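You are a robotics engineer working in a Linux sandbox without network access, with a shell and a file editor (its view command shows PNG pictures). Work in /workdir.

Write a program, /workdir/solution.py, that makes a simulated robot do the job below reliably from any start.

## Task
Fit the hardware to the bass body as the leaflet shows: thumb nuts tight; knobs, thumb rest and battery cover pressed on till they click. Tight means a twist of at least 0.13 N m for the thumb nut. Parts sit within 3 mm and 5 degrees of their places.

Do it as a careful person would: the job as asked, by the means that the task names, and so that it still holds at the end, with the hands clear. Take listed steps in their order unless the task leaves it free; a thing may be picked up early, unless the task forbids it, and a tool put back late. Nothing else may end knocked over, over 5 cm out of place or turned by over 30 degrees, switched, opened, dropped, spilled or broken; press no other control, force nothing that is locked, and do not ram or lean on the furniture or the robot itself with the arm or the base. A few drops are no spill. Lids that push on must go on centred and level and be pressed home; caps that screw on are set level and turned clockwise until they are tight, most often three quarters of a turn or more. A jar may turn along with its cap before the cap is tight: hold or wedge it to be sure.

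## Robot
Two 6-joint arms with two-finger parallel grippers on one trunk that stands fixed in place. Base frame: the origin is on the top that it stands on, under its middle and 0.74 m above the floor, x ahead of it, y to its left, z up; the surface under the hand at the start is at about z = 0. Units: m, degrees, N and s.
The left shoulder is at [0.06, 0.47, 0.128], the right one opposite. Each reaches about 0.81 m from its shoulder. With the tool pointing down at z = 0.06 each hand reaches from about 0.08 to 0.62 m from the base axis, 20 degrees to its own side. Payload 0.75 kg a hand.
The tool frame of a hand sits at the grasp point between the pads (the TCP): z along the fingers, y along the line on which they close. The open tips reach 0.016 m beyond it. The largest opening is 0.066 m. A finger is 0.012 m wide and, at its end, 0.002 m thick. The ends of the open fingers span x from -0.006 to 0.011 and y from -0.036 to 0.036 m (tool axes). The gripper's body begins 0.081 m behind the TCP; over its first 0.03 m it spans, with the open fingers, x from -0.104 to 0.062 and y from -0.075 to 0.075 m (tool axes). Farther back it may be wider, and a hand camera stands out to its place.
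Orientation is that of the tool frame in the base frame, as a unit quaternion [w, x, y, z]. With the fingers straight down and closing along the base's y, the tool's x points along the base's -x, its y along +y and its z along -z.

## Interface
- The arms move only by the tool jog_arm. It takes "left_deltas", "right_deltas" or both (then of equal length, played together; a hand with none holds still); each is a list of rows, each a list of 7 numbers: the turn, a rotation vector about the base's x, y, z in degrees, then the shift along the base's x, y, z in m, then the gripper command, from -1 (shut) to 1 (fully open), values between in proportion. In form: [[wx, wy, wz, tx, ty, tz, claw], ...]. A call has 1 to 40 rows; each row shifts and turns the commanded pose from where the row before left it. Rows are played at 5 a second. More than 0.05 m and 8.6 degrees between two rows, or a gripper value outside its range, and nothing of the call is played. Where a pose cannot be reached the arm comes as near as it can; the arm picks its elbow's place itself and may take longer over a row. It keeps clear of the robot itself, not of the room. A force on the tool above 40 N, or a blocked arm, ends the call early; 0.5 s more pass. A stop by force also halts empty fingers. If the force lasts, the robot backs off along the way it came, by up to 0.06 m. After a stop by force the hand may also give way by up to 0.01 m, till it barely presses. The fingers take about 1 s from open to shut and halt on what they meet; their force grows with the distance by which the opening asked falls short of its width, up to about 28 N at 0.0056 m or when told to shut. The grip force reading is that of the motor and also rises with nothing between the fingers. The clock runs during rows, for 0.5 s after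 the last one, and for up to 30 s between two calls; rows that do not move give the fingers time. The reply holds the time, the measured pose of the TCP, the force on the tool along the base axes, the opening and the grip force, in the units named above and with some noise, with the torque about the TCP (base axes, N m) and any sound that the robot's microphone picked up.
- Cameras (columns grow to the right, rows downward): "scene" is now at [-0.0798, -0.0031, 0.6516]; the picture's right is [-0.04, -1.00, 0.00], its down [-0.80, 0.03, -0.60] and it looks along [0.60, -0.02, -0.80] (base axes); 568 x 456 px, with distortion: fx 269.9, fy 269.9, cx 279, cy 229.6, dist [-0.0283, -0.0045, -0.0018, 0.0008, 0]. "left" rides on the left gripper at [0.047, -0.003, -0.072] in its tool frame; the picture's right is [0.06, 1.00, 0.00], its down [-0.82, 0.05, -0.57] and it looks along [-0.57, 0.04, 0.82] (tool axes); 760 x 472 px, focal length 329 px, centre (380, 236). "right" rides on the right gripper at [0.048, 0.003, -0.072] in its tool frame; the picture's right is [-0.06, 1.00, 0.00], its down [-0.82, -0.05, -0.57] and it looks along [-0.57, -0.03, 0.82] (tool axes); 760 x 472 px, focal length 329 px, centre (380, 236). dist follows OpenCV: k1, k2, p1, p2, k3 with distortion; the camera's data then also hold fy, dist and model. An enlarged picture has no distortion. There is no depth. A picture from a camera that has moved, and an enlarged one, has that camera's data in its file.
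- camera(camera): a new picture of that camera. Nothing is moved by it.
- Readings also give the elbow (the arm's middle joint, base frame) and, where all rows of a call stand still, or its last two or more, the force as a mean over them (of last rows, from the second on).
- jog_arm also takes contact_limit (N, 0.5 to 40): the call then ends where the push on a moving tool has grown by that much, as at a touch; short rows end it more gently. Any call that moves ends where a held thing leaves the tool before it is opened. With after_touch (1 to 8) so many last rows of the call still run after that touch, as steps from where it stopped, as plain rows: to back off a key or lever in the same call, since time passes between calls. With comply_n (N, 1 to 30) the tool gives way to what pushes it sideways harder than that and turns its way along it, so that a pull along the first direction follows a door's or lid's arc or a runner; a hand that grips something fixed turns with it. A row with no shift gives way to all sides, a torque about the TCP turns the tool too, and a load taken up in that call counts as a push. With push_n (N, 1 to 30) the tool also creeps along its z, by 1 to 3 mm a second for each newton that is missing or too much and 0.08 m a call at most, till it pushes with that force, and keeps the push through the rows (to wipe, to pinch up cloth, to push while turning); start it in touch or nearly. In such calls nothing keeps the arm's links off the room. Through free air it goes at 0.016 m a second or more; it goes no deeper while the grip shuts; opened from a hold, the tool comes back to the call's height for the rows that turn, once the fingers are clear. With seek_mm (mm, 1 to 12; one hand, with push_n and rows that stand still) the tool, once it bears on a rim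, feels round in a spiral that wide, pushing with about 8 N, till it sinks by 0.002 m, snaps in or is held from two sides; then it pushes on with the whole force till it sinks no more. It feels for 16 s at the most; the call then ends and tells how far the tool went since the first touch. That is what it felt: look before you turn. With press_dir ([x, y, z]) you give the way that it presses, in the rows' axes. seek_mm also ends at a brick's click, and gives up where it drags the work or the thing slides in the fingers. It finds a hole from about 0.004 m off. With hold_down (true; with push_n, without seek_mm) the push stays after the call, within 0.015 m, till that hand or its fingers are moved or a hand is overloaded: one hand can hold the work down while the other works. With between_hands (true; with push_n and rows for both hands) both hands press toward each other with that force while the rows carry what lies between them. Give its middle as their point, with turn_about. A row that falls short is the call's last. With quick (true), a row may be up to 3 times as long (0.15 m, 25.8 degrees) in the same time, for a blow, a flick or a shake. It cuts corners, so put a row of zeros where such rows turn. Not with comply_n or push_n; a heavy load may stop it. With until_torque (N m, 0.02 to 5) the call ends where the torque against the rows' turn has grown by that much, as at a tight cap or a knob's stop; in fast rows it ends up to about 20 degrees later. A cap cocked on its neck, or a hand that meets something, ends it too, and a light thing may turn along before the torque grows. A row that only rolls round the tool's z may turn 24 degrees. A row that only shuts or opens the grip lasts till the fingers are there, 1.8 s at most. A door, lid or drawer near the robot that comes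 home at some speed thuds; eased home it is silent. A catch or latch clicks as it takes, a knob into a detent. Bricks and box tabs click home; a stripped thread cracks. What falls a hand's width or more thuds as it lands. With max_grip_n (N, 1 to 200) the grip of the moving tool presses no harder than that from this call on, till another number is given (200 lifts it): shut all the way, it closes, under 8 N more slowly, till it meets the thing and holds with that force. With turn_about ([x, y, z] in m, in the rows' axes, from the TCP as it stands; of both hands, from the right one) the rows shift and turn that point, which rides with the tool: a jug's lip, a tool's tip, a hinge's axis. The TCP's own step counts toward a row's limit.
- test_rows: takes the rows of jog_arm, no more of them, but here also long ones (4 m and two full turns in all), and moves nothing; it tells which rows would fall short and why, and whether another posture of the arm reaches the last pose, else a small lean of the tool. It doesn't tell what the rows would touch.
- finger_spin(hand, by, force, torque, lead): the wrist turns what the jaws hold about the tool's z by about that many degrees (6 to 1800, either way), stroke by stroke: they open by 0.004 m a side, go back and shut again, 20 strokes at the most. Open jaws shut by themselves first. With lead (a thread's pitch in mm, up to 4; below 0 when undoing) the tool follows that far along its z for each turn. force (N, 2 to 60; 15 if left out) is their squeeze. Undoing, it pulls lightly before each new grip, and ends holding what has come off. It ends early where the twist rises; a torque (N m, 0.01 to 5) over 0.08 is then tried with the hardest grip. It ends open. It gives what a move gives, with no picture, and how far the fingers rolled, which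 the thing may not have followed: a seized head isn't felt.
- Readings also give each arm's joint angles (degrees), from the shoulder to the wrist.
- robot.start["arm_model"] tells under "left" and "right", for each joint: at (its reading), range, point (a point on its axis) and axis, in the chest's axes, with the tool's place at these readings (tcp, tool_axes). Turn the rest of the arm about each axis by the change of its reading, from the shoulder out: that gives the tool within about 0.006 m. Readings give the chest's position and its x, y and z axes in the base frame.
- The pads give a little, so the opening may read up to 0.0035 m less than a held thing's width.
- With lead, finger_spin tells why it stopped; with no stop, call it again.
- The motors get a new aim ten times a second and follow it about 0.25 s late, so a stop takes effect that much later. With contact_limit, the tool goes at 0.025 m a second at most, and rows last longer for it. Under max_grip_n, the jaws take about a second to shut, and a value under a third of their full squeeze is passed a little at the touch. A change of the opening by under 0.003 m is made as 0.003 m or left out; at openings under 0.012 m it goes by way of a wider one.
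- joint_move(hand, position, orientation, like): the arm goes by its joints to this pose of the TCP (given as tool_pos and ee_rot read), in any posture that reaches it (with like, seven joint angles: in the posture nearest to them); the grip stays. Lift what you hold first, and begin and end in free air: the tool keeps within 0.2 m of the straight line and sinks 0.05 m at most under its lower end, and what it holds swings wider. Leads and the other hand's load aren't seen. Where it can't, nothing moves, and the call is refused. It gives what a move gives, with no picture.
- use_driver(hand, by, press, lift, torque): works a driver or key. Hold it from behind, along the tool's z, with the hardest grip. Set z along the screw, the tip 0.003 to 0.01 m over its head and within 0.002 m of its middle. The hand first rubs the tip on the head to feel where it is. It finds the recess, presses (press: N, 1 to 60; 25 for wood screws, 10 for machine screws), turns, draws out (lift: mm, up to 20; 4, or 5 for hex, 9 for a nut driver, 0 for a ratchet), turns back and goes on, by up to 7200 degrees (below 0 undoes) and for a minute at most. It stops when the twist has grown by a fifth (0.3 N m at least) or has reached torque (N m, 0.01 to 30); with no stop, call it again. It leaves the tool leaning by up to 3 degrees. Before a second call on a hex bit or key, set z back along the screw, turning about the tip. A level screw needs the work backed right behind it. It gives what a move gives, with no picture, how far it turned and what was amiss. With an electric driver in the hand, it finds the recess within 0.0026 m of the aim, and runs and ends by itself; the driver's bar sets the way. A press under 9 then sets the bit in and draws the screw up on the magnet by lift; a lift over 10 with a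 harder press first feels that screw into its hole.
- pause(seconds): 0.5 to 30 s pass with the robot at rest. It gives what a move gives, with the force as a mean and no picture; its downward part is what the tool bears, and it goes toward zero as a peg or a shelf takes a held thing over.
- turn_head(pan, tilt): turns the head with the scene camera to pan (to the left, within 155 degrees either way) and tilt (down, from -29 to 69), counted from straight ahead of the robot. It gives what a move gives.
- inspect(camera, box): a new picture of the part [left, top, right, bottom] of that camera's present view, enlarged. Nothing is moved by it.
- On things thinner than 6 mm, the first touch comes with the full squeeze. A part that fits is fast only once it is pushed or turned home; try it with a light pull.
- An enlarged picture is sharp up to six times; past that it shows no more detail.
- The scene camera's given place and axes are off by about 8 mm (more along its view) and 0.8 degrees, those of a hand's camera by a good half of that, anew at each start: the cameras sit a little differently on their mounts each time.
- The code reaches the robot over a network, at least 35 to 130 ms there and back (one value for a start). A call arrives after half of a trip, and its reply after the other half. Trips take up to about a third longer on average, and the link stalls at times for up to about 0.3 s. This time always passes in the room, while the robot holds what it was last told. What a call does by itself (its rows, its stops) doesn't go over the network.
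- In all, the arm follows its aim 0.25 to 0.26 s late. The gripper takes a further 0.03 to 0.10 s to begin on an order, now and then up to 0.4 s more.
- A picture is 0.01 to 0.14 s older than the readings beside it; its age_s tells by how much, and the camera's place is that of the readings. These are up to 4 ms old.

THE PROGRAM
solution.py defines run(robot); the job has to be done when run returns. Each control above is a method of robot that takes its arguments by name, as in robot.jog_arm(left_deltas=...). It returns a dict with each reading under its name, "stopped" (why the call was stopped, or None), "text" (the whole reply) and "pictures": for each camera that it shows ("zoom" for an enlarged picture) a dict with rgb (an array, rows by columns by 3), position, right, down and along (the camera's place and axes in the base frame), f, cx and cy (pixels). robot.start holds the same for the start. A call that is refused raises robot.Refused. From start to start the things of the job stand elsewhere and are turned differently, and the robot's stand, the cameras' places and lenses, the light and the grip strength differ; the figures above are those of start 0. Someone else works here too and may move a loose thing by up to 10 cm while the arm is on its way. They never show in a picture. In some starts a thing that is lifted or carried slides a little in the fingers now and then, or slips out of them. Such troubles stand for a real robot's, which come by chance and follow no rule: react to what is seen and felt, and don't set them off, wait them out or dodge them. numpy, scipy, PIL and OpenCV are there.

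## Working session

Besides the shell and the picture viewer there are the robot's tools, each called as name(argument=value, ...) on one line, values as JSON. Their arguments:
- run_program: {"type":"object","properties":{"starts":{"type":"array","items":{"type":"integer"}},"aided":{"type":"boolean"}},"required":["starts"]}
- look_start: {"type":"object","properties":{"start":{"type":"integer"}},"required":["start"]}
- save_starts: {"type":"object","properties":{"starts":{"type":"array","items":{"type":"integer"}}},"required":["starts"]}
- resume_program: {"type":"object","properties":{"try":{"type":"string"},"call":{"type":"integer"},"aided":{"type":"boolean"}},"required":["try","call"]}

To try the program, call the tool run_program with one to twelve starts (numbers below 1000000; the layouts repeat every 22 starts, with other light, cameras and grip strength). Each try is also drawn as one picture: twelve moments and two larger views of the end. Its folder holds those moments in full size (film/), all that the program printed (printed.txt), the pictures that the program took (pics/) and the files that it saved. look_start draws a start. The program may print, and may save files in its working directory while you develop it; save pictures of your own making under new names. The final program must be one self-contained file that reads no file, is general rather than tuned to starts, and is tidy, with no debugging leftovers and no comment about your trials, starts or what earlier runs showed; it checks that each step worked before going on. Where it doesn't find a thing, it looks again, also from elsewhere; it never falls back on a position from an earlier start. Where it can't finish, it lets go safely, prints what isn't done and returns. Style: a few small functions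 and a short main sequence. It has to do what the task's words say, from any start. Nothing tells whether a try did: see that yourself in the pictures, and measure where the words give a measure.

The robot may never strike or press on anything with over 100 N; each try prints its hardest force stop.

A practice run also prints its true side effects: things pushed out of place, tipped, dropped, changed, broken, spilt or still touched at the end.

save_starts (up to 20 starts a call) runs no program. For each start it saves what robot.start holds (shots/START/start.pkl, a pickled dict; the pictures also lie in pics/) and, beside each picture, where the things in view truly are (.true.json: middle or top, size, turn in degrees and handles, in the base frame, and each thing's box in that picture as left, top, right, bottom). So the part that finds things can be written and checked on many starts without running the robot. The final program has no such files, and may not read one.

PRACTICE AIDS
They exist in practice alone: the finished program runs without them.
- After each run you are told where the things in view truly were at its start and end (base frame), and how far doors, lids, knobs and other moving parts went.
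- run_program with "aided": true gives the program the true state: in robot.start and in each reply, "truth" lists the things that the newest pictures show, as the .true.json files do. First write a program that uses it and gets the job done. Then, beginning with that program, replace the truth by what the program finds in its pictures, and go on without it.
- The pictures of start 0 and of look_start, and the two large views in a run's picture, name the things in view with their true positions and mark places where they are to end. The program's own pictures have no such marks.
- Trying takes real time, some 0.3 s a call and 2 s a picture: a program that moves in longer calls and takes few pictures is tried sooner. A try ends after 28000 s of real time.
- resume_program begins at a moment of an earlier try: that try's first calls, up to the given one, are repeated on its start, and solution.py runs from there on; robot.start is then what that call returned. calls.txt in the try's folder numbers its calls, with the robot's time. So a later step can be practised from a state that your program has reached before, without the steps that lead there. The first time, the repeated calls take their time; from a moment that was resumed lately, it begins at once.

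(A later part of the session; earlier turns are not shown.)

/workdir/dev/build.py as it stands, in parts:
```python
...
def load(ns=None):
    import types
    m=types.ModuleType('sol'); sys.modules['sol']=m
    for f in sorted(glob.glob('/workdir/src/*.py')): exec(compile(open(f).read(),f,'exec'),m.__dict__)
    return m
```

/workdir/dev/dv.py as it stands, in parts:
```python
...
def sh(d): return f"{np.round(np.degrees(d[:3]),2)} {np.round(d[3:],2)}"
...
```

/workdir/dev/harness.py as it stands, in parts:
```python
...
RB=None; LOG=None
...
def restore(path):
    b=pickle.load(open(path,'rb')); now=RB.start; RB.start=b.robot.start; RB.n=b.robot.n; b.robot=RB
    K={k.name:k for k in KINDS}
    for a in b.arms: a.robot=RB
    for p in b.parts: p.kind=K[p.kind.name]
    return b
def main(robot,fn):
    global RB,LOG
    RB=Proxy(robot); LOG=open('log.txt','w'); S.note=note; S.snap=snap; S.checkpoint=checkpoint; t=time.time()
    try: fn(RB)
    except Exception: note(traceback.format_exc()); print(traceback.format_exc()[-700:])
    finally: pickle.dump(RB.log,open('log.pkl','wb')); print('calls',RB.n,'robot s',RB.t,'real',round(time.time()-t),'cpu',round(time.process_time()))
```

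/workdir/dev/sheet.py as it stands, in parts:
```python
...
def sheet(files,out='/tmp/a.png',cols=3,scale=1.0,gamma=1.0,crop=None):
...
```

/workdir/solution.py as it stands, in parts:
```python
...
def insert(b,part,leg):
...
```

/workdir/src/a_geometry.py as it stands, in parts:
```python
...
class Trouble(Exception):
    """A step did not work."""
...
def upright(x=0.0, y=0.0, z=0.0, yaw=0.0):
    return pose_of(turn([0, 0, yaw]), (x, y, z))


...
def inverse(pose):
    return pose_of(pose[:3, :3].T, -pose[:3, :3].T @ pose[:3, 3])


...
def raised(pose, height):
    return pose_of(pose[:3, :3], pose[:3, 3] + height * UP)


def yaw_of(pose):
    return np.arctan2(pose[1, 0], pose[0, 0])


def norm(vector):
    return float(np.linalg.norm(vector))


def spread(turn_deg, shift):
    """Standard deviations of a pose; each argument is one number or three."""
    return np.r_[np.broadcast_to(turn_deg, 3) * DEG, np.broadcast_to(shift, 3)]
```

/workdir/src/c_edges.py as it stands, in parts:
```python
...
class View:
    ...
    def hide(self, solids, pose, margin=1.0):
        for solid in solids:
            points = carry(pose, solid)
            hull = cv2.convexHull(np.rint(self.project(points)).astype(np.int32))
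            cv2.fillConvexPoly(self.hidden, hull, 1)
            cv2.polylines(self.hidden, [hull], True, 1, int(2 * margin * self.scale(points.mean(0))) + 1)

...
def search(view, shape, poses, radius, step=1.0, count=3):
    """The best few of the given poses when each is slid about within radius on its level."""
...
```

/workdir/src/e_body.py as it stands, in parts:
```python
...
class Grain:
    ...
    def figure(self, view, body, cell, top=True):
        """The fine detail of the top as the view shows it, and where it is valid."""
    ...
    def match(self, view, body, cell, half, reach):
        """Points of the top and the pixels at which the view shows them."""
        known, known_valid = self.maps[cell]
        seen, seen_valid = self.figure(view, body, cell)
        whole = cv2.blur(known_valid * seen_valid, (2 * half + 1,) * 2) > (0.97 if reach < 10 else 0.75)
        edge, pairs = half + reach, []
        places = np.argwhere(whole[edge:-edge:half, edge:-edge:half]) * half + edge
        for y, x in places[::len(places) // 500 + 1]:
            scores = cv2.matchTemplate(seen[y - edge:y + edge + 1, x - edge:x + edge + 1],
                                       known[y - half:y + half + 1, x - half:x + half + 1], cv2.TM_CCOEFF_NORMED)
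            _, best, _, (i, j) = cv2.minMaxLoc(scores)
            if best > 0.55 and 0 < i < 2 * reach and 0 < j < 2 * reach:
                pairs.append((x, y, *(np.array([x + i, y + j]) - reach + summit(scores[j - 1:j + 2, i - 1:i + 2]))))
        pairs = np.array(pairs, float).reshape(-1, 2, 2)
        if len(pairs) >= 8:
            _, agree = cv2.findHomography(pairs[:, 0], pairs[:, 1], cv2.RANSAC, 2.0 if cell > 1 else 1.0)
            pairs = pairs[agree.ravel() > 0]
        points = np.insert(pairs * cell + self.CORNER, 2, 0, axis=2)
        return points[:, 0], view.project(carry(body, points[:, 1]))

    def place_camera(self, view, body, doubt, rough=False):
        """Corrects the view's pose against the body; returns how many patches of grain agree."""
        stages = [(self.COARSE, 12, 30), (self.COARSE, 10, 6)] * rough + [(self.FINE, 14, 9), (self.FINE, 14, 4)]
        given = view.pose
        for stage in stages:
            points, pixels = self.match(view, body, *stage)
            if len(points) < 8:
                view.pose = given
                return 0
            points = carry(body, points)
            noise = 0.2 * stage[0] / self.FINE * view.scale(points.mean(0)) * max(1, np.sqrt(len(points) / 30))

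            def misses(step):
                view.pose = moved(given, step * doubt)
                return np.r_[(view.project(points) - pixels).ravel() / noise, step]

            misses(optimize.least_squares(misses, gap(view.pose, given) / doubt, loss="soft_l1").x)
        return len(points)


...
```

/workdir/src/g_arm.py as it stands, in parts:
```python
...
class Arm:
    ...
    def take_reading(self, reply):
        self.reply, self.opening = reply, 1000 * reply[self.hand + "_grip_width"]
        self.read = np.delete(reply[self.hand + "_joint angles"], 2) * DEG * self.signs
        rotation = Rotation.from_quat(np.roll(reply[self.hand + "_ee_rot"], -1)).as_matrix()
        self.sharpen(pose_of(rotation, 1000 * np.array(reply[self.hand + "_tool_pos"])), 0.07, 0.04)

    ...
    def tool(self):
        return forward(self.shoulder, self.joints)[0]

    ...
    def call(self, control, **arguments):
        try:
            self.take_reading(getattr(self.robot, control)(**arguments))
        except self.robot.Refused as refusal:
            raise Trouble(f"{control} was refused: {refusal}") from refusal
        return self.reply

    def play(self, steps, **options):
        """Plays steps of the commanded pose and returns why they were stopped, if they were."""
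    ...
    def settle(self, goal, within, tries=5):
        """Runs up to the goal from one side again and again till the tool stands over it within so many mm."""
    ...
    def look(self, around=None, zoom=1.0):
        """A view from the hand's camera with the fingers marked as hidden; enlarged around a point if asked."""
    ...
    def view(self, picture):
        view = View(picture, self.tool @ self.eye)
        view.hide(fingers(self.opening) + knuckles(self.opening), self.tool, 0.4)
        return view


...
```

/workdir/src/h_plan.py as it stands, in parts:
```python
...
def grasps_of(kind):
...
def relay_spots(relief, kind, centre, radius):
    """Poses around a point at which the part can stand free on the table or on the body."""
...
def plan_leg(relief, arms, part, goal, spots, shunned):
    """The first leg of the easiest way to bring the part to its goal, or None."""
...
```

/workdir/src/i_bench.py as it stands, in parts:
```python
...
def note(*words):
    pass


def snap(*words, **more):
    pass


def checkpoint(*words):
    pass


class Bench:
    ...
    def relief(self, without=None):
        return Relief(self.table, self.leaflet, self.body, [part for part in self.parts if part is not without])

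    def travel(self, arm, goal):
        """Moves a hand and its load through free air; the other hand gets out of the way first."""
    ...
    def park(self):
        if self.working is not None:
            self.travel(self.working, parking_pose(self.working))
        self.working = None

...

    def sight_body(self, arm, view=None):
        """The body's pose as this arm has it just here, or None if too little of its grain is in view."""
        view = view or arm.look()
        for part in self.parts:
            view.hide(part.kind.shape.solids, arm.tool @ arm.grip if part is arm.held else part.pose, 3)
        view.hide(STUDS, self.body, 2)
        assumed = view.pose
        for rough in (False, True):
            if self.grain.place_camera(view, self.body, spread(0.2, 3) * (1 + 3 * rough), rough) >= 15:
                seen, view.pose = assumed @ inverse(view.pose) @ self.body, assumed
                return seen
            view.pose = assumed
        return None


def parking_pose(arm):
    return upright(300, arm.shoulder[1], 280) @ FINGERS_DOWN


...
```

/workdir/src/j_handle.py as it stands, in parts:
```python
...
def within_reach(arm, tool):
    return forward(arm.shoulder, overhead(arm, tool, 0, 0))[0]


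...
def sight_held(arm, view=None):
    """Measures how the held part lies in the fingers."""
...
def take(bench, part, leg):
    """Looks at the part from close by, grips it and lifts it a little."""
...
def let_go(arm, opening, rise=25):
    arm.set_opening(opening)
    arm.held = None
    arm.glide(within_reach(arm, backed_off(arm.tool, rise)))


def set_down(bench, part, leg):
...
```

```bash
cd /workdir && cat src/j_handle.py dev/harness.py dev/dv.py dev/build.py dev/snaps.sh dev/tplan.py; ls runs; ls runs/010_start26 | head -50
```

```text
# ---------------------------------------------------------------- handling parts

def level(pose):
    return upright(*pose[:3, 3], yaw_of(pose))


def within_reach(arm, tool):
    return forward(arm.shoulder, overhead(arm, tool, 0, 0))[0]


def zoom_for(arm, kind, pose):
    """An enlargement at which the part fills about half of the hand camera's picture."""
    view = View(arm.robot.start["pictures"][arm.hand], arm.tool @ arm.eye)
    pixels = view.project(carry(pose, kind.points))
    zoom = (0.55 * np.array(view.rgb.shape[1::-1]) / np.ptp(pixels, axis=0)).min()
    return 1.0 if zoom < 1.3 else min(zoom, 3.5)


def sight_part(arm, kind, pose, radius):
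    """Fits a part that stands near the pose to a new picture from the hand's camera."""
    view = arm.look(carry(pose, (0, 0, kind.height / 2)), min(zoom_for(arm, kind, pose), 2.0))
    yaws = np.arange(-9, 9.1, 150 / kind.size.max()) * DEG if kind.ways else [0]
    starts = search(view, kind.shape, [pose @ upright(yaw=yaw) for yaw in yaws], radius, 1.0, 4)
    fit = max((refine(view, kind.shape, start, spread((0.4, 0.4, 3), (4, 4, 2)), 2) for start in starts),
              key=lambda fit: fit.support + fit.strength)
    snap("part", view, [(kind.shape, fit.pose)])
    note("  sight", kind.name, fit.support, fit.strength, fit.seen, gap(fit.pose, pose))
    return fit


def sight_held(arm, view=None):
    """Measures how the held part lies in the fingers."""
    kind, pose = arm.held.kind, arm.tool @ arm.grip
    zoom = zoom_for(arm, kind, pose)
    if zoom > 1 or view is None:
        view = arm.look(carry(pose, (0, 0, kind.height / 2)), zoom)
    doubt = spread((1, 3, 1), (2, 0.5, 1.5))
    fits = [refine(view, kind.shape, pose, doubt, 1.5, arm.tool[:3, :3], arm.tool @ upright(x) @ arm.grip)
            for x in (0, -2, 2)]
    fit = max(fits, key=lambda fit: fit.support + fit.strength)
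    snap("held", view, [(kind.shape, fit.pose)])
    note("  held", fit.support, fit.strength, fit.seen, gap(inverse(arm.tool) @ fit.pose, arm.grip))
    arm.grip = inverse(arm.tool) @ fit.pose
    return fit


def take(bench, part, leg):
    """Looks at the part from close by, grips it and lifts it a little."""
    arm, grasp, kind = leg.arm, leg.grasp, part.kind
    over_top = (kind.height - kind.tips) / np.cos(grasp.lean)
    arm.claw = FULL_OPENING
    bench.travel(arm, within_reach(arm, backed_off(leg.start @ grasp.tool, over_top + 25)))
    fit = sight_part(arm, kind, leg.start, 16)
    if fit.support < 0.4:
        raise Trouble(f"the {kind.name} is not where it was")
    part.pose = level(fit.pose) if kind.ways else upright(*fit.pose[:3, 3], yaw_of(leg.start))
    tool = part.pose @ grasp.tool
    arm.claw = grasp.approach_opening
    note("  settle", arm.settle(backed_off(tool, min(over_top, 12) + 4), 1.0))
    for _ in range(3):
        arm.glide(tool, 4, contact_limit=12)
        note("  down", gap(tool, arm.tool))
        if gap(tool, arm.tool)[5] > -1:
            break
    arm.set_opening(0)
    note("  grip", arm.opening, grasp.width, arm.reply[arm.hand + "_gripper_force"], gap(tool, arm.tool))
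    if not -5 < arm.opening - grasp.width < 2:
        raise Trouble(f"the fingers missed the {kind.name}")
    arm.held, arm.grip = part, inverse(arm.tool) @ part.pose
    arm.grip[1, 3] = (inverse(grasp.tool))[1, 3]


def let_go(arm, opening, rise=25):
    arm.set_opening(opening)
    arm.held = None
    arm.glide(within_reach(arm, backed_off(arm.tool, rise)))


def set_down(bench, part, leg):
    arm = leg.arm
    bench.travel(arm, within_reach(arm, raised(leg.goal, 20) @ inverse(arm.grip)))
    sight_held(arm)
    arm.settle(raised(leg.goal, 5) @ inverse(arm.grip), 1.5)
    arm.play(np.zeros((6, 6)), push_n=3, press_dir=[0, 0, -1])
    note("  laid", gap(arm.tool @ arm.grip, leg.goal))
    part.pose = upright(*(arm.tool @ arm.grip)[:2, 3], leg.goal[2, 3], yaw_of(arm.tool @ arm.grip))
    let_go(arm, leg.grasp.width + 10)
import sys; sys.path.insert(0,'/workdir/dev')
from dv import *
import dv,traceback,copy
class Proxy:
    def __init__(s,robot): s.r=robot; s.start=robot.start; s.Refused=robot.Refused; s.n=0; s.t=0; s.log=[]; s.truth=robot.start.get('truth'); s.keep=True
    def __getattr__(s,n):
        if n.startswith('__'): raise AttributeError(n)
        f=getattr(s.r,n)
        def g(**k):
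            s.n+=1; r=f(**k); s.t=r.get('time',s.t); s.last=r
            if r.get('truth'): s.truth=r['truth']
            q=dict(r); q['pictures']={c:{a:b for a,b in p.items() if a!='rgb'} for c,p in r.get('pictures',{}).items()}; s.log.append((n,k,q))
            extra={a:b for a,b in r.items() if a not in ('text','pictures','truth','time','stopped','chest position','chest axes','head pan, tilt') and not a.startswith(('left_','right_')) and 'joints allow' not in a}
            if n not in('inspect','camera') and (r.get('stopped') or extra): note('   >',n,r.get('stopped'),extra)
            return r
        return g
    def __getstate__(s): return dict(start=s.start,n=s.n,t=s.t)
    def __setstate__(s,d): s.__dict__.update(d)
RB=None; LOG=None
def fmt(w):
    if isinstance(w,(float,np.floating)): return '%.2f'%w
    if isinstance(w,np.ndarray) and w.shape==(6,): return sh(w)
    if isinstance(w,np.ndarray) and w.shape==(4,4): return '(%.1f %.1f %.1f %.1f°)'%(*w[:3,3],yaw_of(w)/DEG)
    return str(w)
def note(*w): LOG.write(f'{RB.n} {RB.t:.0f}s '+' '.join(fmt(x) for x in w)+'\n'); LOG.flush()
def snap(name,view,items,**k):
    try: cv2.imwrite(f'snap_{RB.n:04d}_{name}.jpg',label(overlay(view,items,**k),f'{RB.n} {name}')[:,:,::-1],[1,93])
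    except Exception as e: note('snapfail',e)
def checkpoint(bench,name):
    pickle.dump(bench,open(f'ck_{name}.pkl','wb')); note('CK',name)
def restore(path):
    b=pickle.load(open(path,'rb')); now=RB.start; RB.start=b.robot.start; RB.n=b.robot.n; b.robot=RB
    K={k.name:k for k in KINDS}
    for a in b.arms: a.robot=RB
    for p in b.parts: p.kind=K[p.kind.name]
    return b
def main(robot,fn):
    global RB,LOG
    RB=Proxy(robot); LOG=open('log.txt','w'); S.note=note; S.snap=snap; S.checkpoint=checkpoint; t=time.time()
    try: fn(RB)
    except Exception: note(traceback.format_exc()); print(traceback.format_exc()[-700:])
    finally: pickle.dump(RB.log,open('log.pkl','wb')); print('calls',RB.n,'robot s',RB.t,'real',round(time.time()-t),'cpu',round(time.process_time()))
import sys; sys.path.insert(0,'/workdir/dev')
import build; S=build.load()
globals().update({k:v for k,v in S.__dict__.items() if not k.startswith('__')})
import pickle,glob,json,time,os
import data as D
from sheet import sheet
np.set_printoptions(precision=2,suppress=True,linewidth=160)
def mm(C): C=C.copy(); C[:3,3]*=1000; return C
def campose(p): return mm(D.cam_pose(p))
def toolpose(r,h): return mm(D.read_pose(r,h))
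def sh(d): return f"{np.round(np.degrees(d[:3]),2)} {np.round(d[3:],2)}"
def overlay(view,items,size=300,gamma=0.6,half=None,centre=None,spacing=5):
    """crop around first item with outline dots"""
    shape,pose=items[0][:2]
    u=view.project(carry(pose,np.vstack(shape.solids+shape.marks)))
    c=(u.max(0)+u.min(0))/2 if centre is None else centre; half=half or (u.max(0)-u.min(0)).max()*0.6+4; k=size/(2*half)
    M=np.array([[k,0,size/2-k*c[0]],[0,k,size/2-k*c[1]]])
    im=cv2.warpAffine(view.rgb,M,(size,size),flags=cv2.INTER_CUBIC); im=(255*(im/255.)**gamma).astype(np.uint8)
    for j,it in enumerate(items):
        P,n,o=outline(view,it[0],it[1],max(spacing/k,1)); u=view.project(carry(it[1],P)); ok=view.shows(u)
        for p in (u@M[:,:2].T+M[:,2])[ok]:
            x,y=np.rint(p).astype(int)
            if 0<=x<size and 0<=y<size: im[y,x]=it[2] if len(it)>2 else (0,255,0)
    return im
def label(im,t): im=np.ascontiguousarray(im); cv2.putText(im,t,(2,12),0,0.42,(0,255,255),1); return im
def fit_params(make,theta,obs,doubt,rounds=4,reach=1.0,sig=None,verbose=True):
    """obs: list of [view,pose,extra]; make(theta dict, extra)->Shape; joint LS on params and poses"""
    names=list(theta); t=np.array([theta[k] for k in names],float); t0=t.copy(); sig=np.array([(sig or {}).get(k,3.0) for k in names])
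    priors=[o[1].copy() for o in obs]
    for it in range(rounds):
        H=np.diag(1/sig**2); g=-(t-t0)/sig**2; sup=[]
        for o,pr in zip(obs,priors):
            view=o[0]; shp=make(dict(zip(names,t)),o[2]); F=refine(view,shp,pr,doubt,reach,start=o[1]); o[1]=F.pose; sup.append(F.support)
            sc=view.scale(o[1][:3,3]); P,n,_=outline(view,shp,o[1],3); Pw=carry(o[1],P); u=view.project(Pw); ok=view.shows(u); Pw,u,n=Pw[ok],u[ok],n[ok]
            w=max(2,reach*sc*(1-it/rounds)); pl,st=edge_peaks(view,u,n,int(1.5*w)+1); b=np.argmax(st*np.exp(-.5*(pl/w)**2),1); r=np.arange(len(u)); d=pl[r,b]; s=st[r,b]
            wt=0.3*s*s/(s*s+.05**2)/(1+(d/w*1.5)**2)**2
            Jp=pixel_rates(view,Pw,n,o[1][:3,3])*doubt; Jt=[]
            from scipy.spatial import cKDTree
            for k in range(len(t)):
                t2=t.copy(); t2[k]+=0.05; P2,n2,_=outline(view,make(dict(zip(names,t2)),o[2]),o[1],0.7); u2=view.project(carry(o[1],P2))
                if k==0: P1,n1,_=outline(view,shp,o[1],0.7); u1=view.project(carry(o[1],P1)); j1=cKDTree(np.c_[u1,n1*3]).query(np.c_[u,n*3])[1]; base=((u1[j1]-u)*n1[j1]).sum(1)
                j=cKDTree(np.c_[u2,n2*3]).query(np.c_[u,n*3])[1]; Jt.append(np.clip((((u2[j]-u)*n2[j]).sum(1)-base)/0.05,-2.5*sc,2.5*sc))
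            Jt=np.array(Jt).T; A=Jp.T*wt@Jp+np.eye(6); B=Jt.T*wt@Jp; kn=gap(o[1],pr)/doubt
            H+=Jt.T*wt@Jt-B@np.linalg.solve(A,B.T); g+=Jt.T@(wt*d)-B@np.linalg.solve(A,Jp.T@(wt*d)-kn)
        t=t+np.linalg.solve(H,g)
    sd=np.sqrt(np.diag(np.linalg.inv(H)))
    if verbose: print(' '.join(f'{k}={v:.2f}({s:.2f})' for k,v,s in zip(names,t,sd)),'| sup',np.round(sup,2))
    return dict(zip(names,t))
NAMES={'preamp module':'preamp','block battery':'battery','dome knob':'knob'}
def truths(tr): return [(NAMES.get(t['name'],t['name']),upright(t['centre'][0]*1000,t['centre'][1]*1000,t['foot_top_z'][0]*1000,t['yaw']*DEG)) for t in tr if t['name']!='bass body']
import glob,sys,os
def text(): return ''.join(open(f).read() for f in sorted(glob.glob('/workdir/src/*.py')))
def load(ns=None):
    import types
    m=types.ModuleType('sol'); sys.modules['sol']=m
    for f in sorted(glob.glob('/workdir/src/*.py')): exec(compile(open(f).read(),f,'exec'),m.__dict__)
    return m
#!/bin/bash
# usage: snaps.sh run cols pattern...
r=$1; c=$2; shift 2; f=""
for p in "$@"; do f="$f $(ls /workdir/runs/$r/snap_*$p*.jpg 2>/dev/null)"; done
python3 - $c $(echo $f | tr ' ' '\n' | sort -u) <<'P'
import sys,cv2; sys.path.insert(0,'/workdir/dev')
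from sheet import sheet
sheet([cv2.imread(f)[:,:,::-1] for f in sys.argv[2:]],cols=int(sys.argv[1]))
P
from dv import *
class R: pass
rb=R(); rb.start=pickle.load(open('/workdir/shots/0/start.pkl','rb')); arms=[Arm(rb,h) for h in('left','right')]
K={k.name:k for k in KINDS}
if not os.path.exists('/tmp/worlds.pkl'):
    S_=pickle.load(open('/tmp/surv.pkl','rb')); W={}
    for s,(v,z,B,tr) in S_.items():
        lf=find_leaflet(v); v.hide([LEAFLET],lf.pose,3); tb=find_table(v); r,l,far=tb
        v.hidden|=~silhouette(v,loop(far+20,l-r-16,0,0,far/2-18,(l+r)/2)); v.hide(ROBOT_FEET,np.eye(4),5)
        for a,b in zip(BODY_RIM,np.roll(BODY_RIM,1,0)): v.hide([np.array([(*p,z) for p in (a,b) for z in (0,-40)])],B,3)
        cv2.fillPoly(v.hidden,[v.project(carry(B,np.c_[BODY_RIM,0*BODY_RIM[:,0]])).astype(np.int32)],1)
        W[s]=(tb,lf.pose,B,truths(tr)+[('thumb nut',P) for _,P in find_kind(v,K['thumb nut'],4,colour_maps(v))])
    pickle.dump(W,open('/tmp/worlds.pkl','wb'))
W=pickle.load(open('/tmp/worlds.pkl','rb'))
for s,(tb,lf,B,T) in W.items():
    if sys.argv[1:] and str(s) not in sys.argv[1:]: continue
    parts=[Part(K[n],P) for n,P in T]; msg=''; t=time.time()
    for k in KINDS:
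        for place,part in zip(k.places,[p for p in parts if p.kind is k]):
            msg+=' '+k.name[:2]+k.name[-1]+':'
            for it in range(4):
                rel=Relief(tb,lf,B,[p for p in parts if p is not part])
                leg=plan_leg(rel,arms,part,B@place,lambda:relay_spots(rel,k,(280,0,yaw_of(B)),180),[])
                if leg is None: msg+='NONE'; break
                msg+=f"{leg.arm.hand[0].upper()}{leg.grasp.lean/DEG:.0f}"+(f"({leg.cost:.1f})" if leg.cost>3 else '')
                part.pose=leg.goal
                if leg.final: break
            part.pose=B@place; part.place=place
    print(s,round(time.time()-t),msg)
002_start0
003_start0
004_start0
004_start15
004_start4
004_start7
005_start0
006_start0
006_start22
007_start22
007_start23
007_start24
007_start25
007_start26
007_start27
007_start28
007_start29
007_start30
007_start31
007_start32
007_start33
008_start2
009_start26
009_start29
010_start26
calls.txt
ck_battery.pkl
ck_preamp.pkl
film
film.png
log.pkl
log.txt
pics
printed.txt
snap_0047_part.jpg
snap_0053_held.jpg
snap_0060_held.jpg
snap_0061_in.jpg
snap_0065_end.jpg
snap_0067_part.jpg
snap_0074_held.jpg
snap_0081_part.jpg
snap_0087_held.jpg
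snap_0094_held.jpg
snap_0095_in.jpg
snap_0099_end.jpg
snap_0102_part.jpg
snap_0107_held.jpg
solution.py
```

```bash
cd /workdir && cat runs/010_start26/log.txt | cut -c1-220; cat runs/010_start26/printed.txt | tail -30 | cut -c1-1500; cat runs/010_start26/calls.txt | sed -n 44,70p | cut -c1-200
```

```text
45 0s battery left 26.40 0.00 True (368.4 96.3 17.0 -3.2°)
47 92s   sight battery 0.63 0.26 1.00 [-0.01  0.1  -0.59] [-1.16 -0.45 -1.42]
49 98s   settle [ 0.07 -0.04 -0.02] [ 0.21 -0.46 -0.37]
50 100s   down [-0.38 -0.09 -0.03] [-0.16  1.08  0.5 ]
51 101s   grip 25.30 26.40 33.30 [-0.39 -0.14 -0.03] [0.28 0.99 1.  ]
53 106s   held 0.85 0.39 0.82 [ 0.42 -8.8   0.04] [-0.92  0.21 -0.21]
54 106s   body [-0.01 -0.11 -0.02] [-0.17 -0.08 -0.3 ]
58 117s   settle [-0.18  0.06  0.22] [-0.32  0.23  0.05]
59 135s    > jog_arm None {'the left tool went since the first touch': [-0.0037, 0.0026, 0.0]}
59 135s   pushed [-0.67  0.2   0.52] [-3.74  2.18 13.78]
60 135s   held 0.80 0.37 0.81 [ 0.22 -1.97  0.14] [-0.37 -0.14 -0.12]
61 135s    in [-1.   -1.88 -0.26] [ 0.47 -0.35 13.87] open 25.30 F [0.8, -2.3, 9.5]
65 139s CK battery
65 139s preamp left 26.00 0.00 False (307.7 -27.7 40.0 -93.2°)
67 142s   sight preamp 0.97 0.55 1.00 [ 0.08 -0.08 -0.05] [-0.88 -0.25  0.23]
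70 150s   settle [0.07 0.24 0.26] [ 0.63  0.31 -0.01]
71 151s   down [-0.21 -0.09 -0.01] [ 0.33  0.22 -0.34]
72 152s   grip 25.00 26.00 33.10 [-0.01 -0.21 -0.04] [ 0.39  0.15 -0.13]
74 159s   held 0.96 0.55 0.84 [-0.07 -0.36  0.15] [ 0.16 -0.17  0.11]
76 164s   laid [-1.08  0.07  0.14] [ 1.54 -0.43  0.42]
78 167s preamp right 50.00 0.00 True (381.2 -103.7 8.0 -3.2°)
81 176s   sight preamp 0.94 0.46 1.00 [ 0.02 -0.14  0.02] [ 0.19 -0.2   0.76]
82 179s   settle [-0.41 -0.12 -0.  ] [ 0.52 -0.57  0.34]
83 181s   down [0.01 0.12 0.01] [-0.14 -0.28 -2.13]
84 182s   down [0.05 0.07 0.03] [0.04 0.12 0.67]
85 184s   grip 48.60 50.00 32.90 [ 0.01 -0.08  0.11] [0.34 0.07 1.  ]
87 188s   held 0.97 0.52 0.85 [-0.01 -0.26  0.2 ] [-0.12  0.64 -0.14]
88 188s   body [0.03 0.   0.58] [-1.89  1.46  1.24]
92 199s   settle [ 0.08  0.   -0.13] [-0.15  0.43  0.37]
93 217s    > jog_arm None {'the right tool went since the first touch': [-0.0056, 0.0024, 0.0002]}
93 217s   pushed [ 1.17 -0.27  0.59] [-5.54  2.56  8.06]
94 217s   held 0.59 0.27 0.86 [-0.33  1.02 -0.33] [ 0.47  0.09 -0.08]
95 217s    in [0.16 0.04 1.5 ] [ 0.08 -0.12  8.37] open 48.60 F [2.7, 13.6, 11.8]
99 221s CK preamp
99 221s pickup left 38.00 0.00 True (264.1 4.0 26.0 176.8°)
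102 229s   sight pickup 0.99 0.59 1.00 [-0.08 -0.05 -0.01] [-1.01 -0.81 -0.03]
103 232s   settle [0.03 0.23 0.21] [ 0.29 -0.01  0.64]
104 234s   down [-0.1   0.05 -0.05] [-0.61  0.26  0.59]
105 235s   grip 37.40 38.00 33.30 [ 0.1  -0.13 -0.33] [-0.27 -0.46  1.24]
107 239s   held 0.93 0.52 0.92 [-0.05 -0.18 -0.05] [ 0.66 -0.14  0.06]
108 239s Traceback (most recent call last):
  File "/workdir/dev/harness.py", line 40, in main
    try: fn(RB)
         ~~^^^^
  File "solution.py", line 36, in exp
    if leg.final: insert(b,part,leg); break
                  ~~~~~~^^^^^^^^^^^^
  File "solution.py", line 11, in insert
    sight_held(arm); B=b.sight_body(arm); note('  body',gap(B,b.body))
                                                        ~~~^^^^^^^^^^
  File "/workdir/src/a_geometry.py", line 54, in gap
    return np.r_[Rotation.from_matrix(goal[:3, :3] @ pose[:3, :3].T).as_rotvec(), goal[:3, 3] - pose[:3, 3]]
                                      ~~~~^^^^^^^^
TypeError: 'NoneType' object is not subscriptable

Traceback (most recent call last):
  File "/workdir/dev/harness.py", line 40, in main
    try: fn(RB)
         ~~^^^^
  File "solution.py", line 36, in exp
    if leg.final: insert(b,part,leg); break
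                  ~~~~~~^^^^^^^^^^^^
  File "solution.py", line 11, in insert
    sight_held(arm); B=b.sight_body(arm); note('  body',gap(B,b.body))
                                                        ~~~^^^^^^^^^^
  File "/workdir/src/a_geometry.py", line 54, in gap
    return np.r_[Rotation.from_matrix(goal[:3, :3] @ pose[:3, :3].T).as_rotvec(), goal[:3, 3] - pose[:3, 3]]
                                      ~~~~^^^^^^^^
TypeError: 'NoneType' object is not subscriptable

calls 108 robot s 239.0 real 113 cpu 5
44 83.1 s camera
45 88.0 s jog_arm
46 92.2 s jog_arm
47 92.2 s inspect
48 94.9 s jog_arm
49 97.5 s jog_arm
50 99.5 s jog_arm
51 100.7 s jog_arm
52 106.5 s jog_arm
53 106.7 s inspect
54 106.8 s camera
55 109.5 s jog_arm
56 112.1 s jog_arm
57 114.7 s jog_arm
58 117.3 s jog_arm
59 135.3 s jog_arm
60 135.4 s inspect
61 135.5 s camera
62 136.7 s jog_arm
63 138.6 s jog_arm
64 138.7 s camera
65 138.8 s camera
66 141.6 s jog_arm
67 141.7 s inspect
68 144.3 s jog_arm
69 146.9 s jog_arm
70 149.5 s jog_arm
```

View /workdir/runs/010_start26/film.png

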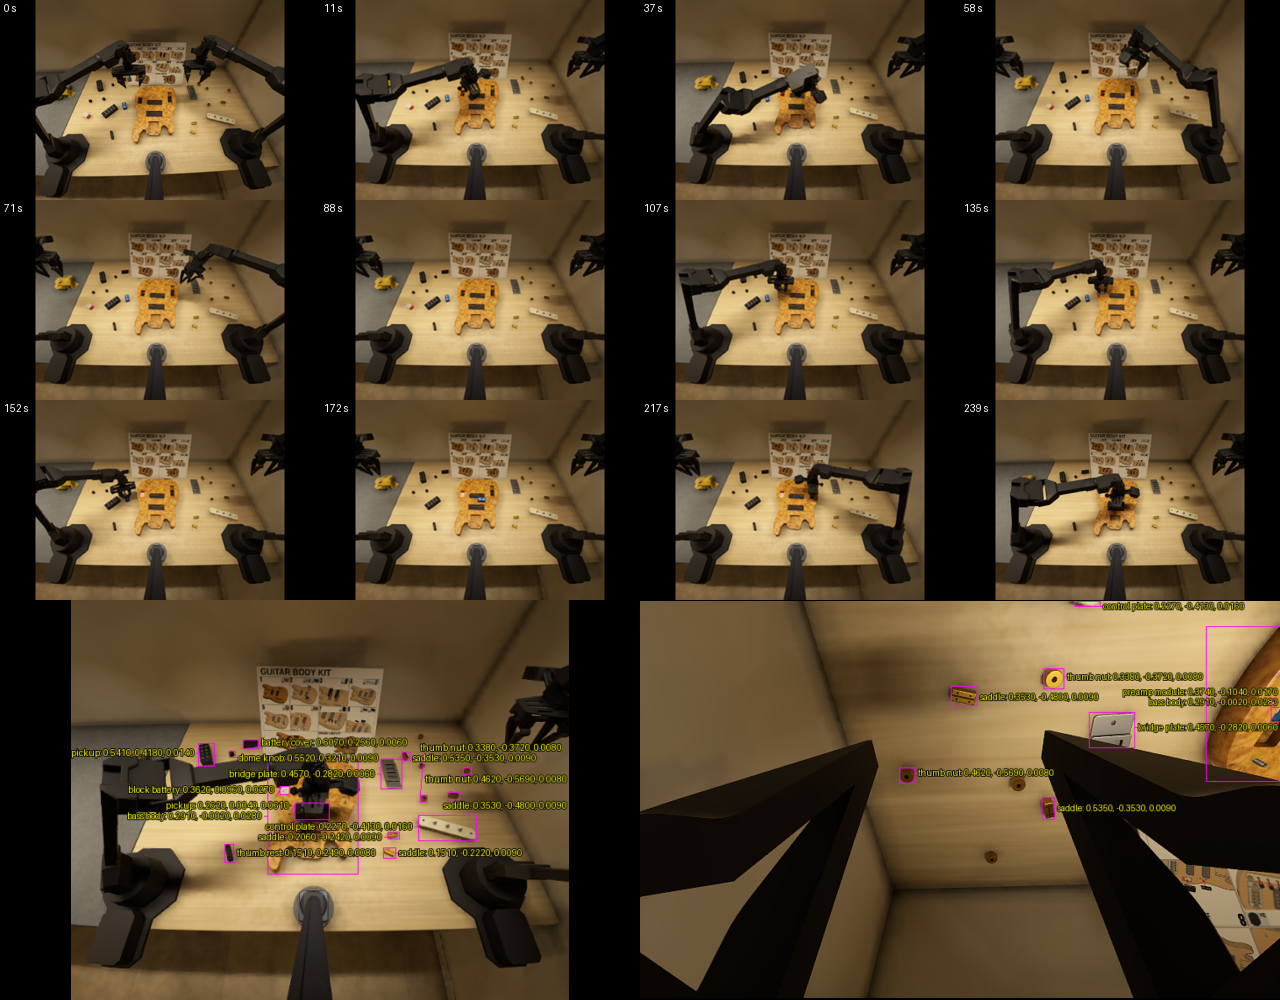

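```bash
cd /workdir && ls runs/010_start26/pics | tail -12; ls runs/010_start26/film; cat shots/0/pics/*scene*.true.json | head -60; nproc; free -g
```

```text
119_right.json
119_right.png
122_right.json
122_right.png
123_right.json
123_right.png
127_left.json
127_left.png
132_left.json
132_left.png
133_left.json
133_left.png
00_0s.png
01_11s.png
02_37s.png
03_58s.png
04_71s.png
05_88s.png
06_107s.png
07_135s.png
08_152s.png
09_172s.png
10_217s.png
11_239s.png
{"time_s": 0.0, "things": [{"name": "bass body", "centre": [0.379, 0.005, 0.028], "size": [0.413, 0.284, 0.056], "yaw": -90.0, "tilt": 0, "foot_top_z": [0.0, 0.056], "box": [201, 192, 342, 278]}, {"name": "pickup", "centre": [0.262, 0.397, 0.014], "size": [0.038, 0.1, 0.028], "yaw": -105.0, "tilt": 0, "foot_top_z": [0.0, 0.028], "box": [102, 252, 139, 292]}, {"name": "pickup", "centre": [0.397, 0.438, 0.014], "size": [0.038, 0.1, 0.028], "yaw": 21.0, "tilt": 0, "foot_top_z": [0.0, 0.028], "box": [102, 219, 141, 244]}, {"name": "preamp module", "centre": [0.596, 0.351, 0.009], "size": [0.05, 0.026, 0.018], "yaw": -68.0, "tilt": 0, "foot_top_z": [0.0, 0.018], "box": [158, 179, 175, 191]}, {"name": "block battery", "centre": [0.57, 0.476, 0.009], "size": [0.048, 0.026, 0.018], "yaw": -88.0, "tilt": 0, "foot_top_z": [0.0, 0.018], "box": [119, 186, 136, 195]}, {"name": "bridge plate", "centre": [0.384, -0.313, 0.006], "size": [0.052, 0.138, 0.012], "yaw": -78.0, "tilt": 0, "foot_top_z": [0.0, 0.012], "box": [357, 214, 393, 253]}, {"name": "saddle", "centre": [0.358, -0.389, 0.009], "size": [0.03, 0.014, 0.017], "yaw": -141.0, "tilt": 0, "foot_top_z": [0.0, 0.017], "box": [396, 231, 409, 244]}, {"name": "saddle", "centre": [0.319, -0.449, 0.009], "size": [0.03, 0.014, 0.017], "yaw": -68.0, "tilt": 0, "foot_top_z": [0.0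, 0.017], "box": [421, 243, 434, 253]}, {"name": "saddle", "centre": [0.493, -0.273, 0.009], "size": [0.03, 0.014, 0.017], "yaw": 152.0, "tilt": 0, "foot_top_z": [0.0, 0.017], "box": [350, 199, 358, 209]}, {"name": "saddle", "centre": [0.319, -0.553, 0.009], "size": [0.03, 0.014, 0.017], "yaw": 113.0, "tilt": 0, "foot_top_z": [0.0, 0.017], "box": [455, 243, 469, 252]}, {"name": "control plate", "centre": [0.103, -0.216, 0.016], "size": [0.17, 0.038, 0.032], "yaw": -54.0, "tilt": 0, "foot_top_z": [0.0, 0.033], "box": [334, 300, 391, 355]}, {"name": "battery cover", "centre": [0.664, 0.175, 0.006], "size": [0.058, 0.036, 0.012], "yaw": 88.0, "tilt": 0, "foot_top_z": [0.0, 0.013], "box": [211, 166, 229, 175]}, {"name": "thumb rest", "centre": [0.292, 0.265, 0.008], "size": [0.052, 0.014, 0.015], "yaw": -115.0, "tilt": 0, "foot_top_z": [0.0, 0.015], "box": [164, 256, 182, 269]}, {"name": "dome knob", "centre": [0.159, 0.258, 0.009], "size": [0.02, 0.019, 0.018], "yaw": 24.0, "tilt": 0, "foot_top_z": [0.0, 0.018], "box": [161, 304, 170, 314]}, {"name": "dome knob", "centre": [0.34, 0.247, 0.009], "size": [0.02, 0.019, 0.018], "yaw": -77.0, "tilt": 0, "foot_top_z": [0.0, 0.018], "box": [179, 243, 188, 252]}, {"name": "dome knob", "centre": [0.655, 0.408, 0.009], "size": [0.02, 0.019, 0.018], "yaw": 101.0, "tilt": 0, "foot_top_z": [0.0, 0.018], "box": [151, 170, 158, 177]}]}2
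               total        used        free      shared  buff/cache   available
Mem:               3           0           3           0           0           3
Swap:              0           0           0
```

```bash
cd /workdir && python3 - <<'P'
import sys,cv2; sys.path.insert(0,'dev')
from sheet import sheet
import glob
fs=sorted(glob.glob('runs/010_start26/pics/*.png'))[-3:]+[sorted(glob.glob('runs/010_start26/pics/*right.png'))[-4]]
print(fs)
sheet([cv2.imread(f)[:,:,::-1] for f in fs],cols=2)
P
cat dev/sheet.py
```

```text
['runs/010_start26/pics/127_left.png', 'runs/010_start26/pics/132_left.png', 'runs/010_start26/pics/133_left.png', 'runs/010_start26/pics/110_right.png']
import sys,cv2,numpy as np
def sheet(files,out='/tmp/a.png',cols=3,scale=1.0,gamma=1.0,crop=None):
    ims=[]
    for f in files:
        im=cv2.imread(f) if isinstance(f,str) else np.ascontiguousarray(f[:,:,::-1])
        if crop: im=im[crop[1]:crop[3],crop[0]:crop[2]]
        im=(255*(im/255.)**gamma).astype(np.uint8)
        im=cv2.resize(im,None,fx=scale,fy=scale,interpolation=cv2.INTER_AREA if scale<1 else cv2.INTER_CUBIC)
        if isinstance(f,str): cv2.putText(im,f.split('/')[-1][:-4],(3,14),0,0.5,(255,255,255),1)
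        ims.append(im)
    h=max(i.shape[0] for i in ims); w=max(i.shape[1] for i in ims); rows=(len(ims)+cols-1)//cols
    W=np.zeros((rows*h,cols*w,3),np.uint8)
    for k,i in enumerate(ims): W[k//cols*h:k//cols*h+i.shape[0],k%cols*w:k%cols*w+i.shape[1]]=i
    cv2.imwrite(out,W)
if __name__=='__main__':
    sheet(sys.argv[4:],cols=int(sys.argv[1]),scale=float(sys.argv[2]),gamma=float(sys.argv[3]))
```

View /tmp/a.png

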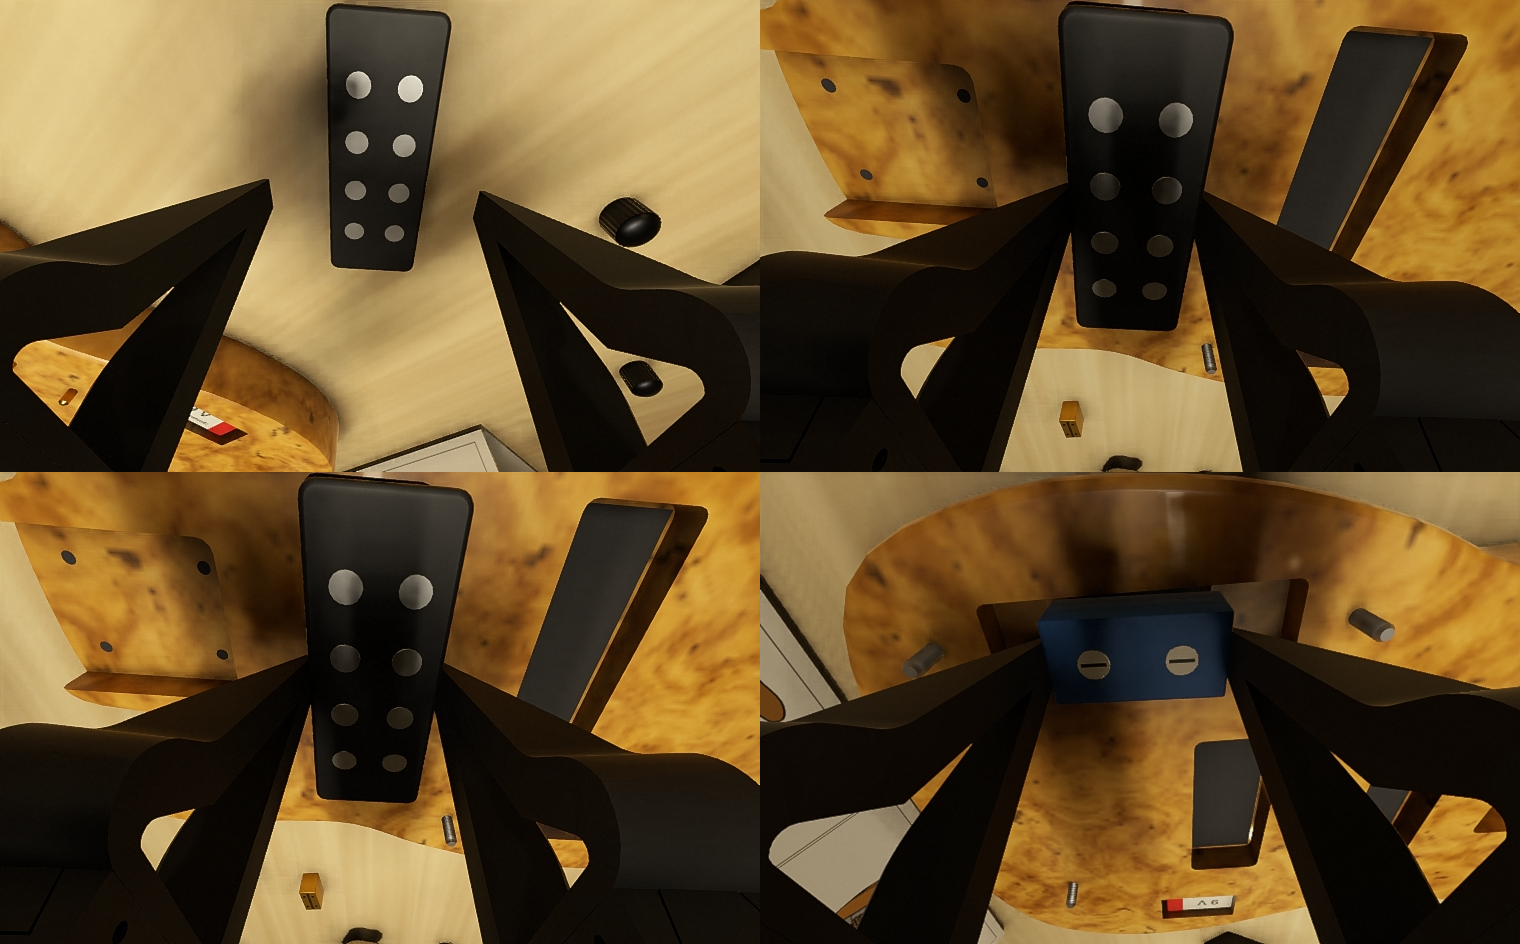

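```bash
cd /workdir && python3 - <<'P'
import re
p='src/e_body.py'; s=open(p).read()
s=s.replace('''    def place_camera(self, view, body, doubt, rough=False):
''','''    def search(self, view, body, reach=40):
        """The body's pose, slid and turned on its level, at which its grain agrees best with the view."""
        known, _ = self.maps[self.COARSE]
        known, edge, results = np.clip(known, -0.04, 0.04), int(reach / self.COARSE), []
        for yaw in np.arange(-8, 8.1) * DEG:
            seen, valid = self.figure(view, body @ upright(yaw=yaw), self.COARSE)
            seen = np.clip(seen, -0.04, 0.04)
            shared, power = (cv2.matchTemplate(np.pad(image, edge), pattern, cv2.TM_CCORR)
                             for image, pattern in ((seen, known), (valid, known ** 2)))
            _, score, _, place = cv2.minMaxLoc(shared / np.sqrt(np.maximum(power, 0) + 0.2))
            results.append((score, yaw, *(np.array(place) - edge) * self.COARSE))
        _, yaw, x, y = max(results)
        return body @ upright(yaw=yaw) @ upright(x, y)

    def place_camera(self, view, body, doubt, rough=False):
''')
open(p,'w').write(s)
P
cat > /tmp/t1.py <<'P'
import sys; sys.path.insert(0,'/workdir/dev')
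from harness import *
import harness as H
class R: pass
b=pickle.load(open('/workdir/runs/010_start26/ck_preamp.pkl','rb'))
log=pickle.load(open('/workdir/runs/010_start26/log.pkl','rb'))
K={k.name:k for k in KINDS}
arm=b.arms[0]
last=[l for l in log if l[0]=='jog_arm'][-1]; arm.take_reading(last[2])
pic=dict(log[-1][2]['pictures']['left']); pic['rgb']=cv2.imread('/workdir/runs/010_start26/pics/133_left.png')[:,:,::-1].copy()
v=arm.view(pic)
g=[g for g in grasps_of(K['pickup']) if g.lean==0][0]
v.hide(K['pickup'].shape.solids,arm.tool@inverse(g.tool),3); v.hide(STUDS,b.body,2)
t=time.time(); B=b.grain.search(v,b.body); print(time.time()-t,sh(gap(B,b.body)))
P0=v.pose
for half in (14,10,8):
  pts,_=b.grain.match(v,B,0.4,half,9); print(half,len(pts))
print(b.grain.place_camera(v,B,spread(0.2,3)),sh(gap(v.pose,P0)))
a,va=b.grain.figure(v,B,0.4); k,vk=b.grain.maps[0.4]
cv2.imwrite('/tmp/a.png',np.clip(128+900*np.vstack([a[150:750,200:1000],k[150:750,200:1000]]),0,255).astype(np.uint8))
P
python3 /tmp/t1.py
```

```text
0.2939901351928711 [0. 0. 0.] [-7.06  2.8   0.  ]
14 96
10 249
8 189
88 [0.1  0.11 0.41] [ 0.09 -1.02 -0.19]
```

View /tmp/a.png

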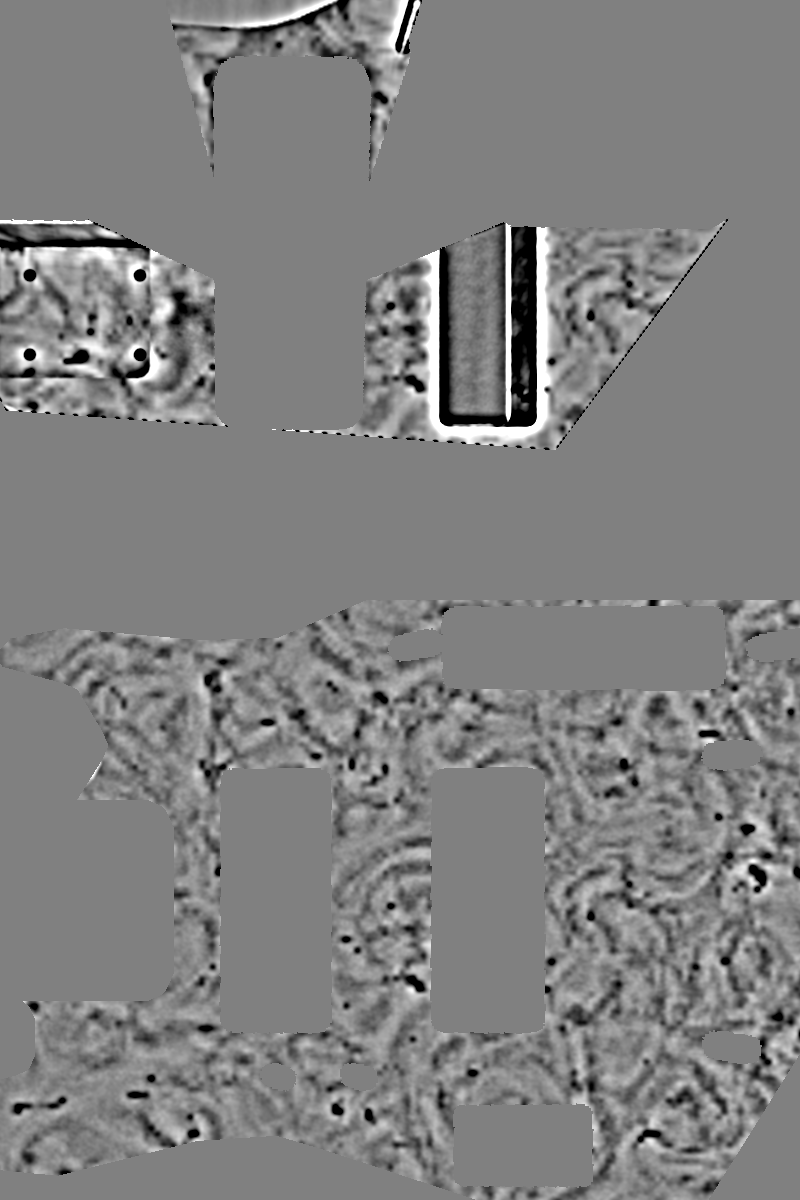

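```bash
cd /workdir && python3 - <<'P'
p='src/e_body.py'; s=open(p).read()
s=s.replace("seen, seen_valid = self.figure(view, body, cell)\n","seen, seen_valid = self.figure(view, body, cell, known_valid > 0 if reach < 10 else True)\n")
open(p,'w').write(s)
p='src/i_bench.py'; s=open(p).read()
a=s.index("    def sight_body("); b=s.index("def parking_pose")
s=s[:a]+'''    def move_body(self, pose):
        """Notes the body's new pose; what lies on it has gone along."""
        body = upright(*pose[:2, 3], BODY_TOP, yaw_of(pose))
        for part in self.parts:
            if part.place is not None:
                part.pose = body @ part.place
        self.body = body

    def sight_body(self, arm):
        """The body's pose as this arm has it just here, and the view that shows it."""
        picture, body = arm.look().picture, self.body
        for searched in (False, True):
            view = arm.view(picture)
            for part in self.parts:
                pose = part.pose if part.place is None else body @ part.place
                view.hide(part.kind.shape.solids, arm.tool @ arm.grip if part is arm.held else pose, 2)
            view.hide(STUDS, body, 2)
            assumed = view.pose
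            patches = self.grain.place_camera(view, body, spread((0.25, 0.25, 1.5), 3))
            note("  body", patches, gap(assumed @ inverse(view.pose) @ body, self.body))
            if patches >= 15:
                body = assumed @ inverse(view.pose) @ body
                self.move_body(body)
                return body, arm.view(picture)
            view.pose = assumed
            if not searched:
                body = self.grain.search(view, body)
        raise Trouble("the body is not where it was")


'''+s[b:]
open(p,'w').write(s)
P
cat > solution.py <<'P'
import sys; sys.path.insert(0,'/workdir/dev')
import harness as H
from harness import *
def where(b,arm,place,tag):
    B,v=b.sight_body(arm)
    d=gap(arm.tool@arm.grip,B@place)
    note('  ',tag,d,'open',arm.opening,'F',arm.reply[arm.hand+'_contact_force']); snap(tag,v,[(arm.held.kind.shape,arm.tool@arm.grip),(arm.held.kind.shape,B@place,(255,0,0))]); return d
DOWN=[0,0,-1]
def insert(b,part,leg):
    arm,k=leg.arm,part.kind; place=inverse(b.body)@leg.goal
    b.travel(arm,within_reach(arm,raised(leg.goal,k.travel+12)@inverse(arm.grip)))
    B,v=b.sight_body(arm); sight_held(arm,v)
    goal=B@place
    note('  settle',arm.settle(raised(goal,k.travel+3)@inverse(arm.grip),0.5))
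    where(b,arm,place,'over')
    r=arm.play(np.zeros((8,6)),push_n=5,press_dir=DOWN)
    d=where(b,arm,place,'in')
    if d[5]>k.travel-2 and k.fixing=='lay':
        arm.play(np.zeros((5,6)),push_n=8,seek_mm=3,press_dir=DOWN); d=where(b,arm,place,'seek')
    elif d[5]>k.sink+1.5:
        arm.play(np.zeros((8,6)),push_n=8,press_dir=DOWN); d=where(b,arm,place,'in2')
    if k.fixing=='click':
        arm.play(np.zeros((12,6)),push_n=22,press_dir=DOWN); where(b,arm,place,'click')
    if k.fixing=='screw':
        for i in range(2):
            arm.call('finger_spin',hand=arm.hand,by=1800,force=15,torque=0.2,lead=1.0); note('  spun',gap(arm.tool@arm.grip,goal),arm.opening,arm.reply['text'][-300:])
        arm.claw=arm.opening
    part.pose,part.place=b.body@place,place
    let_go(arm,leg.grasp.width+8)
    B,v=b.sight_body(arm); snap('end',v,[(k.shape,B@place)]); note('  Bk',B@place)
    for t in H.RB.truth or []:
        if norm(np.array(t['centre'][:2])*1000-part.pose[:2,3])<8: note('  TRUTH',t)
def exp(rb):
    b=restore('/workdir/runs/009_start26/ck_cal.pkl')
    for k in KINDS:
        for place in k.places:
            part=[p for p in b.parts if p.kind is k and p.place is None][0]
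            for it in range(3):
                rel=b.relief(part); leg=plan_leg(rel,b.arms,part,b.body@place,lambda:relay_spots(rel,k,(280,0,yaw_of(b.body)),180),[])
                note(k.name,leg.arm.hand,leg.grasp.width,leg.grasp.lean/DEG,leg.final,leg.goal)
                take(b,part,leg)
                if leg.final: insert(b,part,leg); break
                set_down(b,part,leg)
        checkpoint(b,k.name.replace(' ','_'))
        if k.name=='bridge plate': break
    b.park()
def run(robot): H.main(robot,exp)
P
```

```text
(no output)
```

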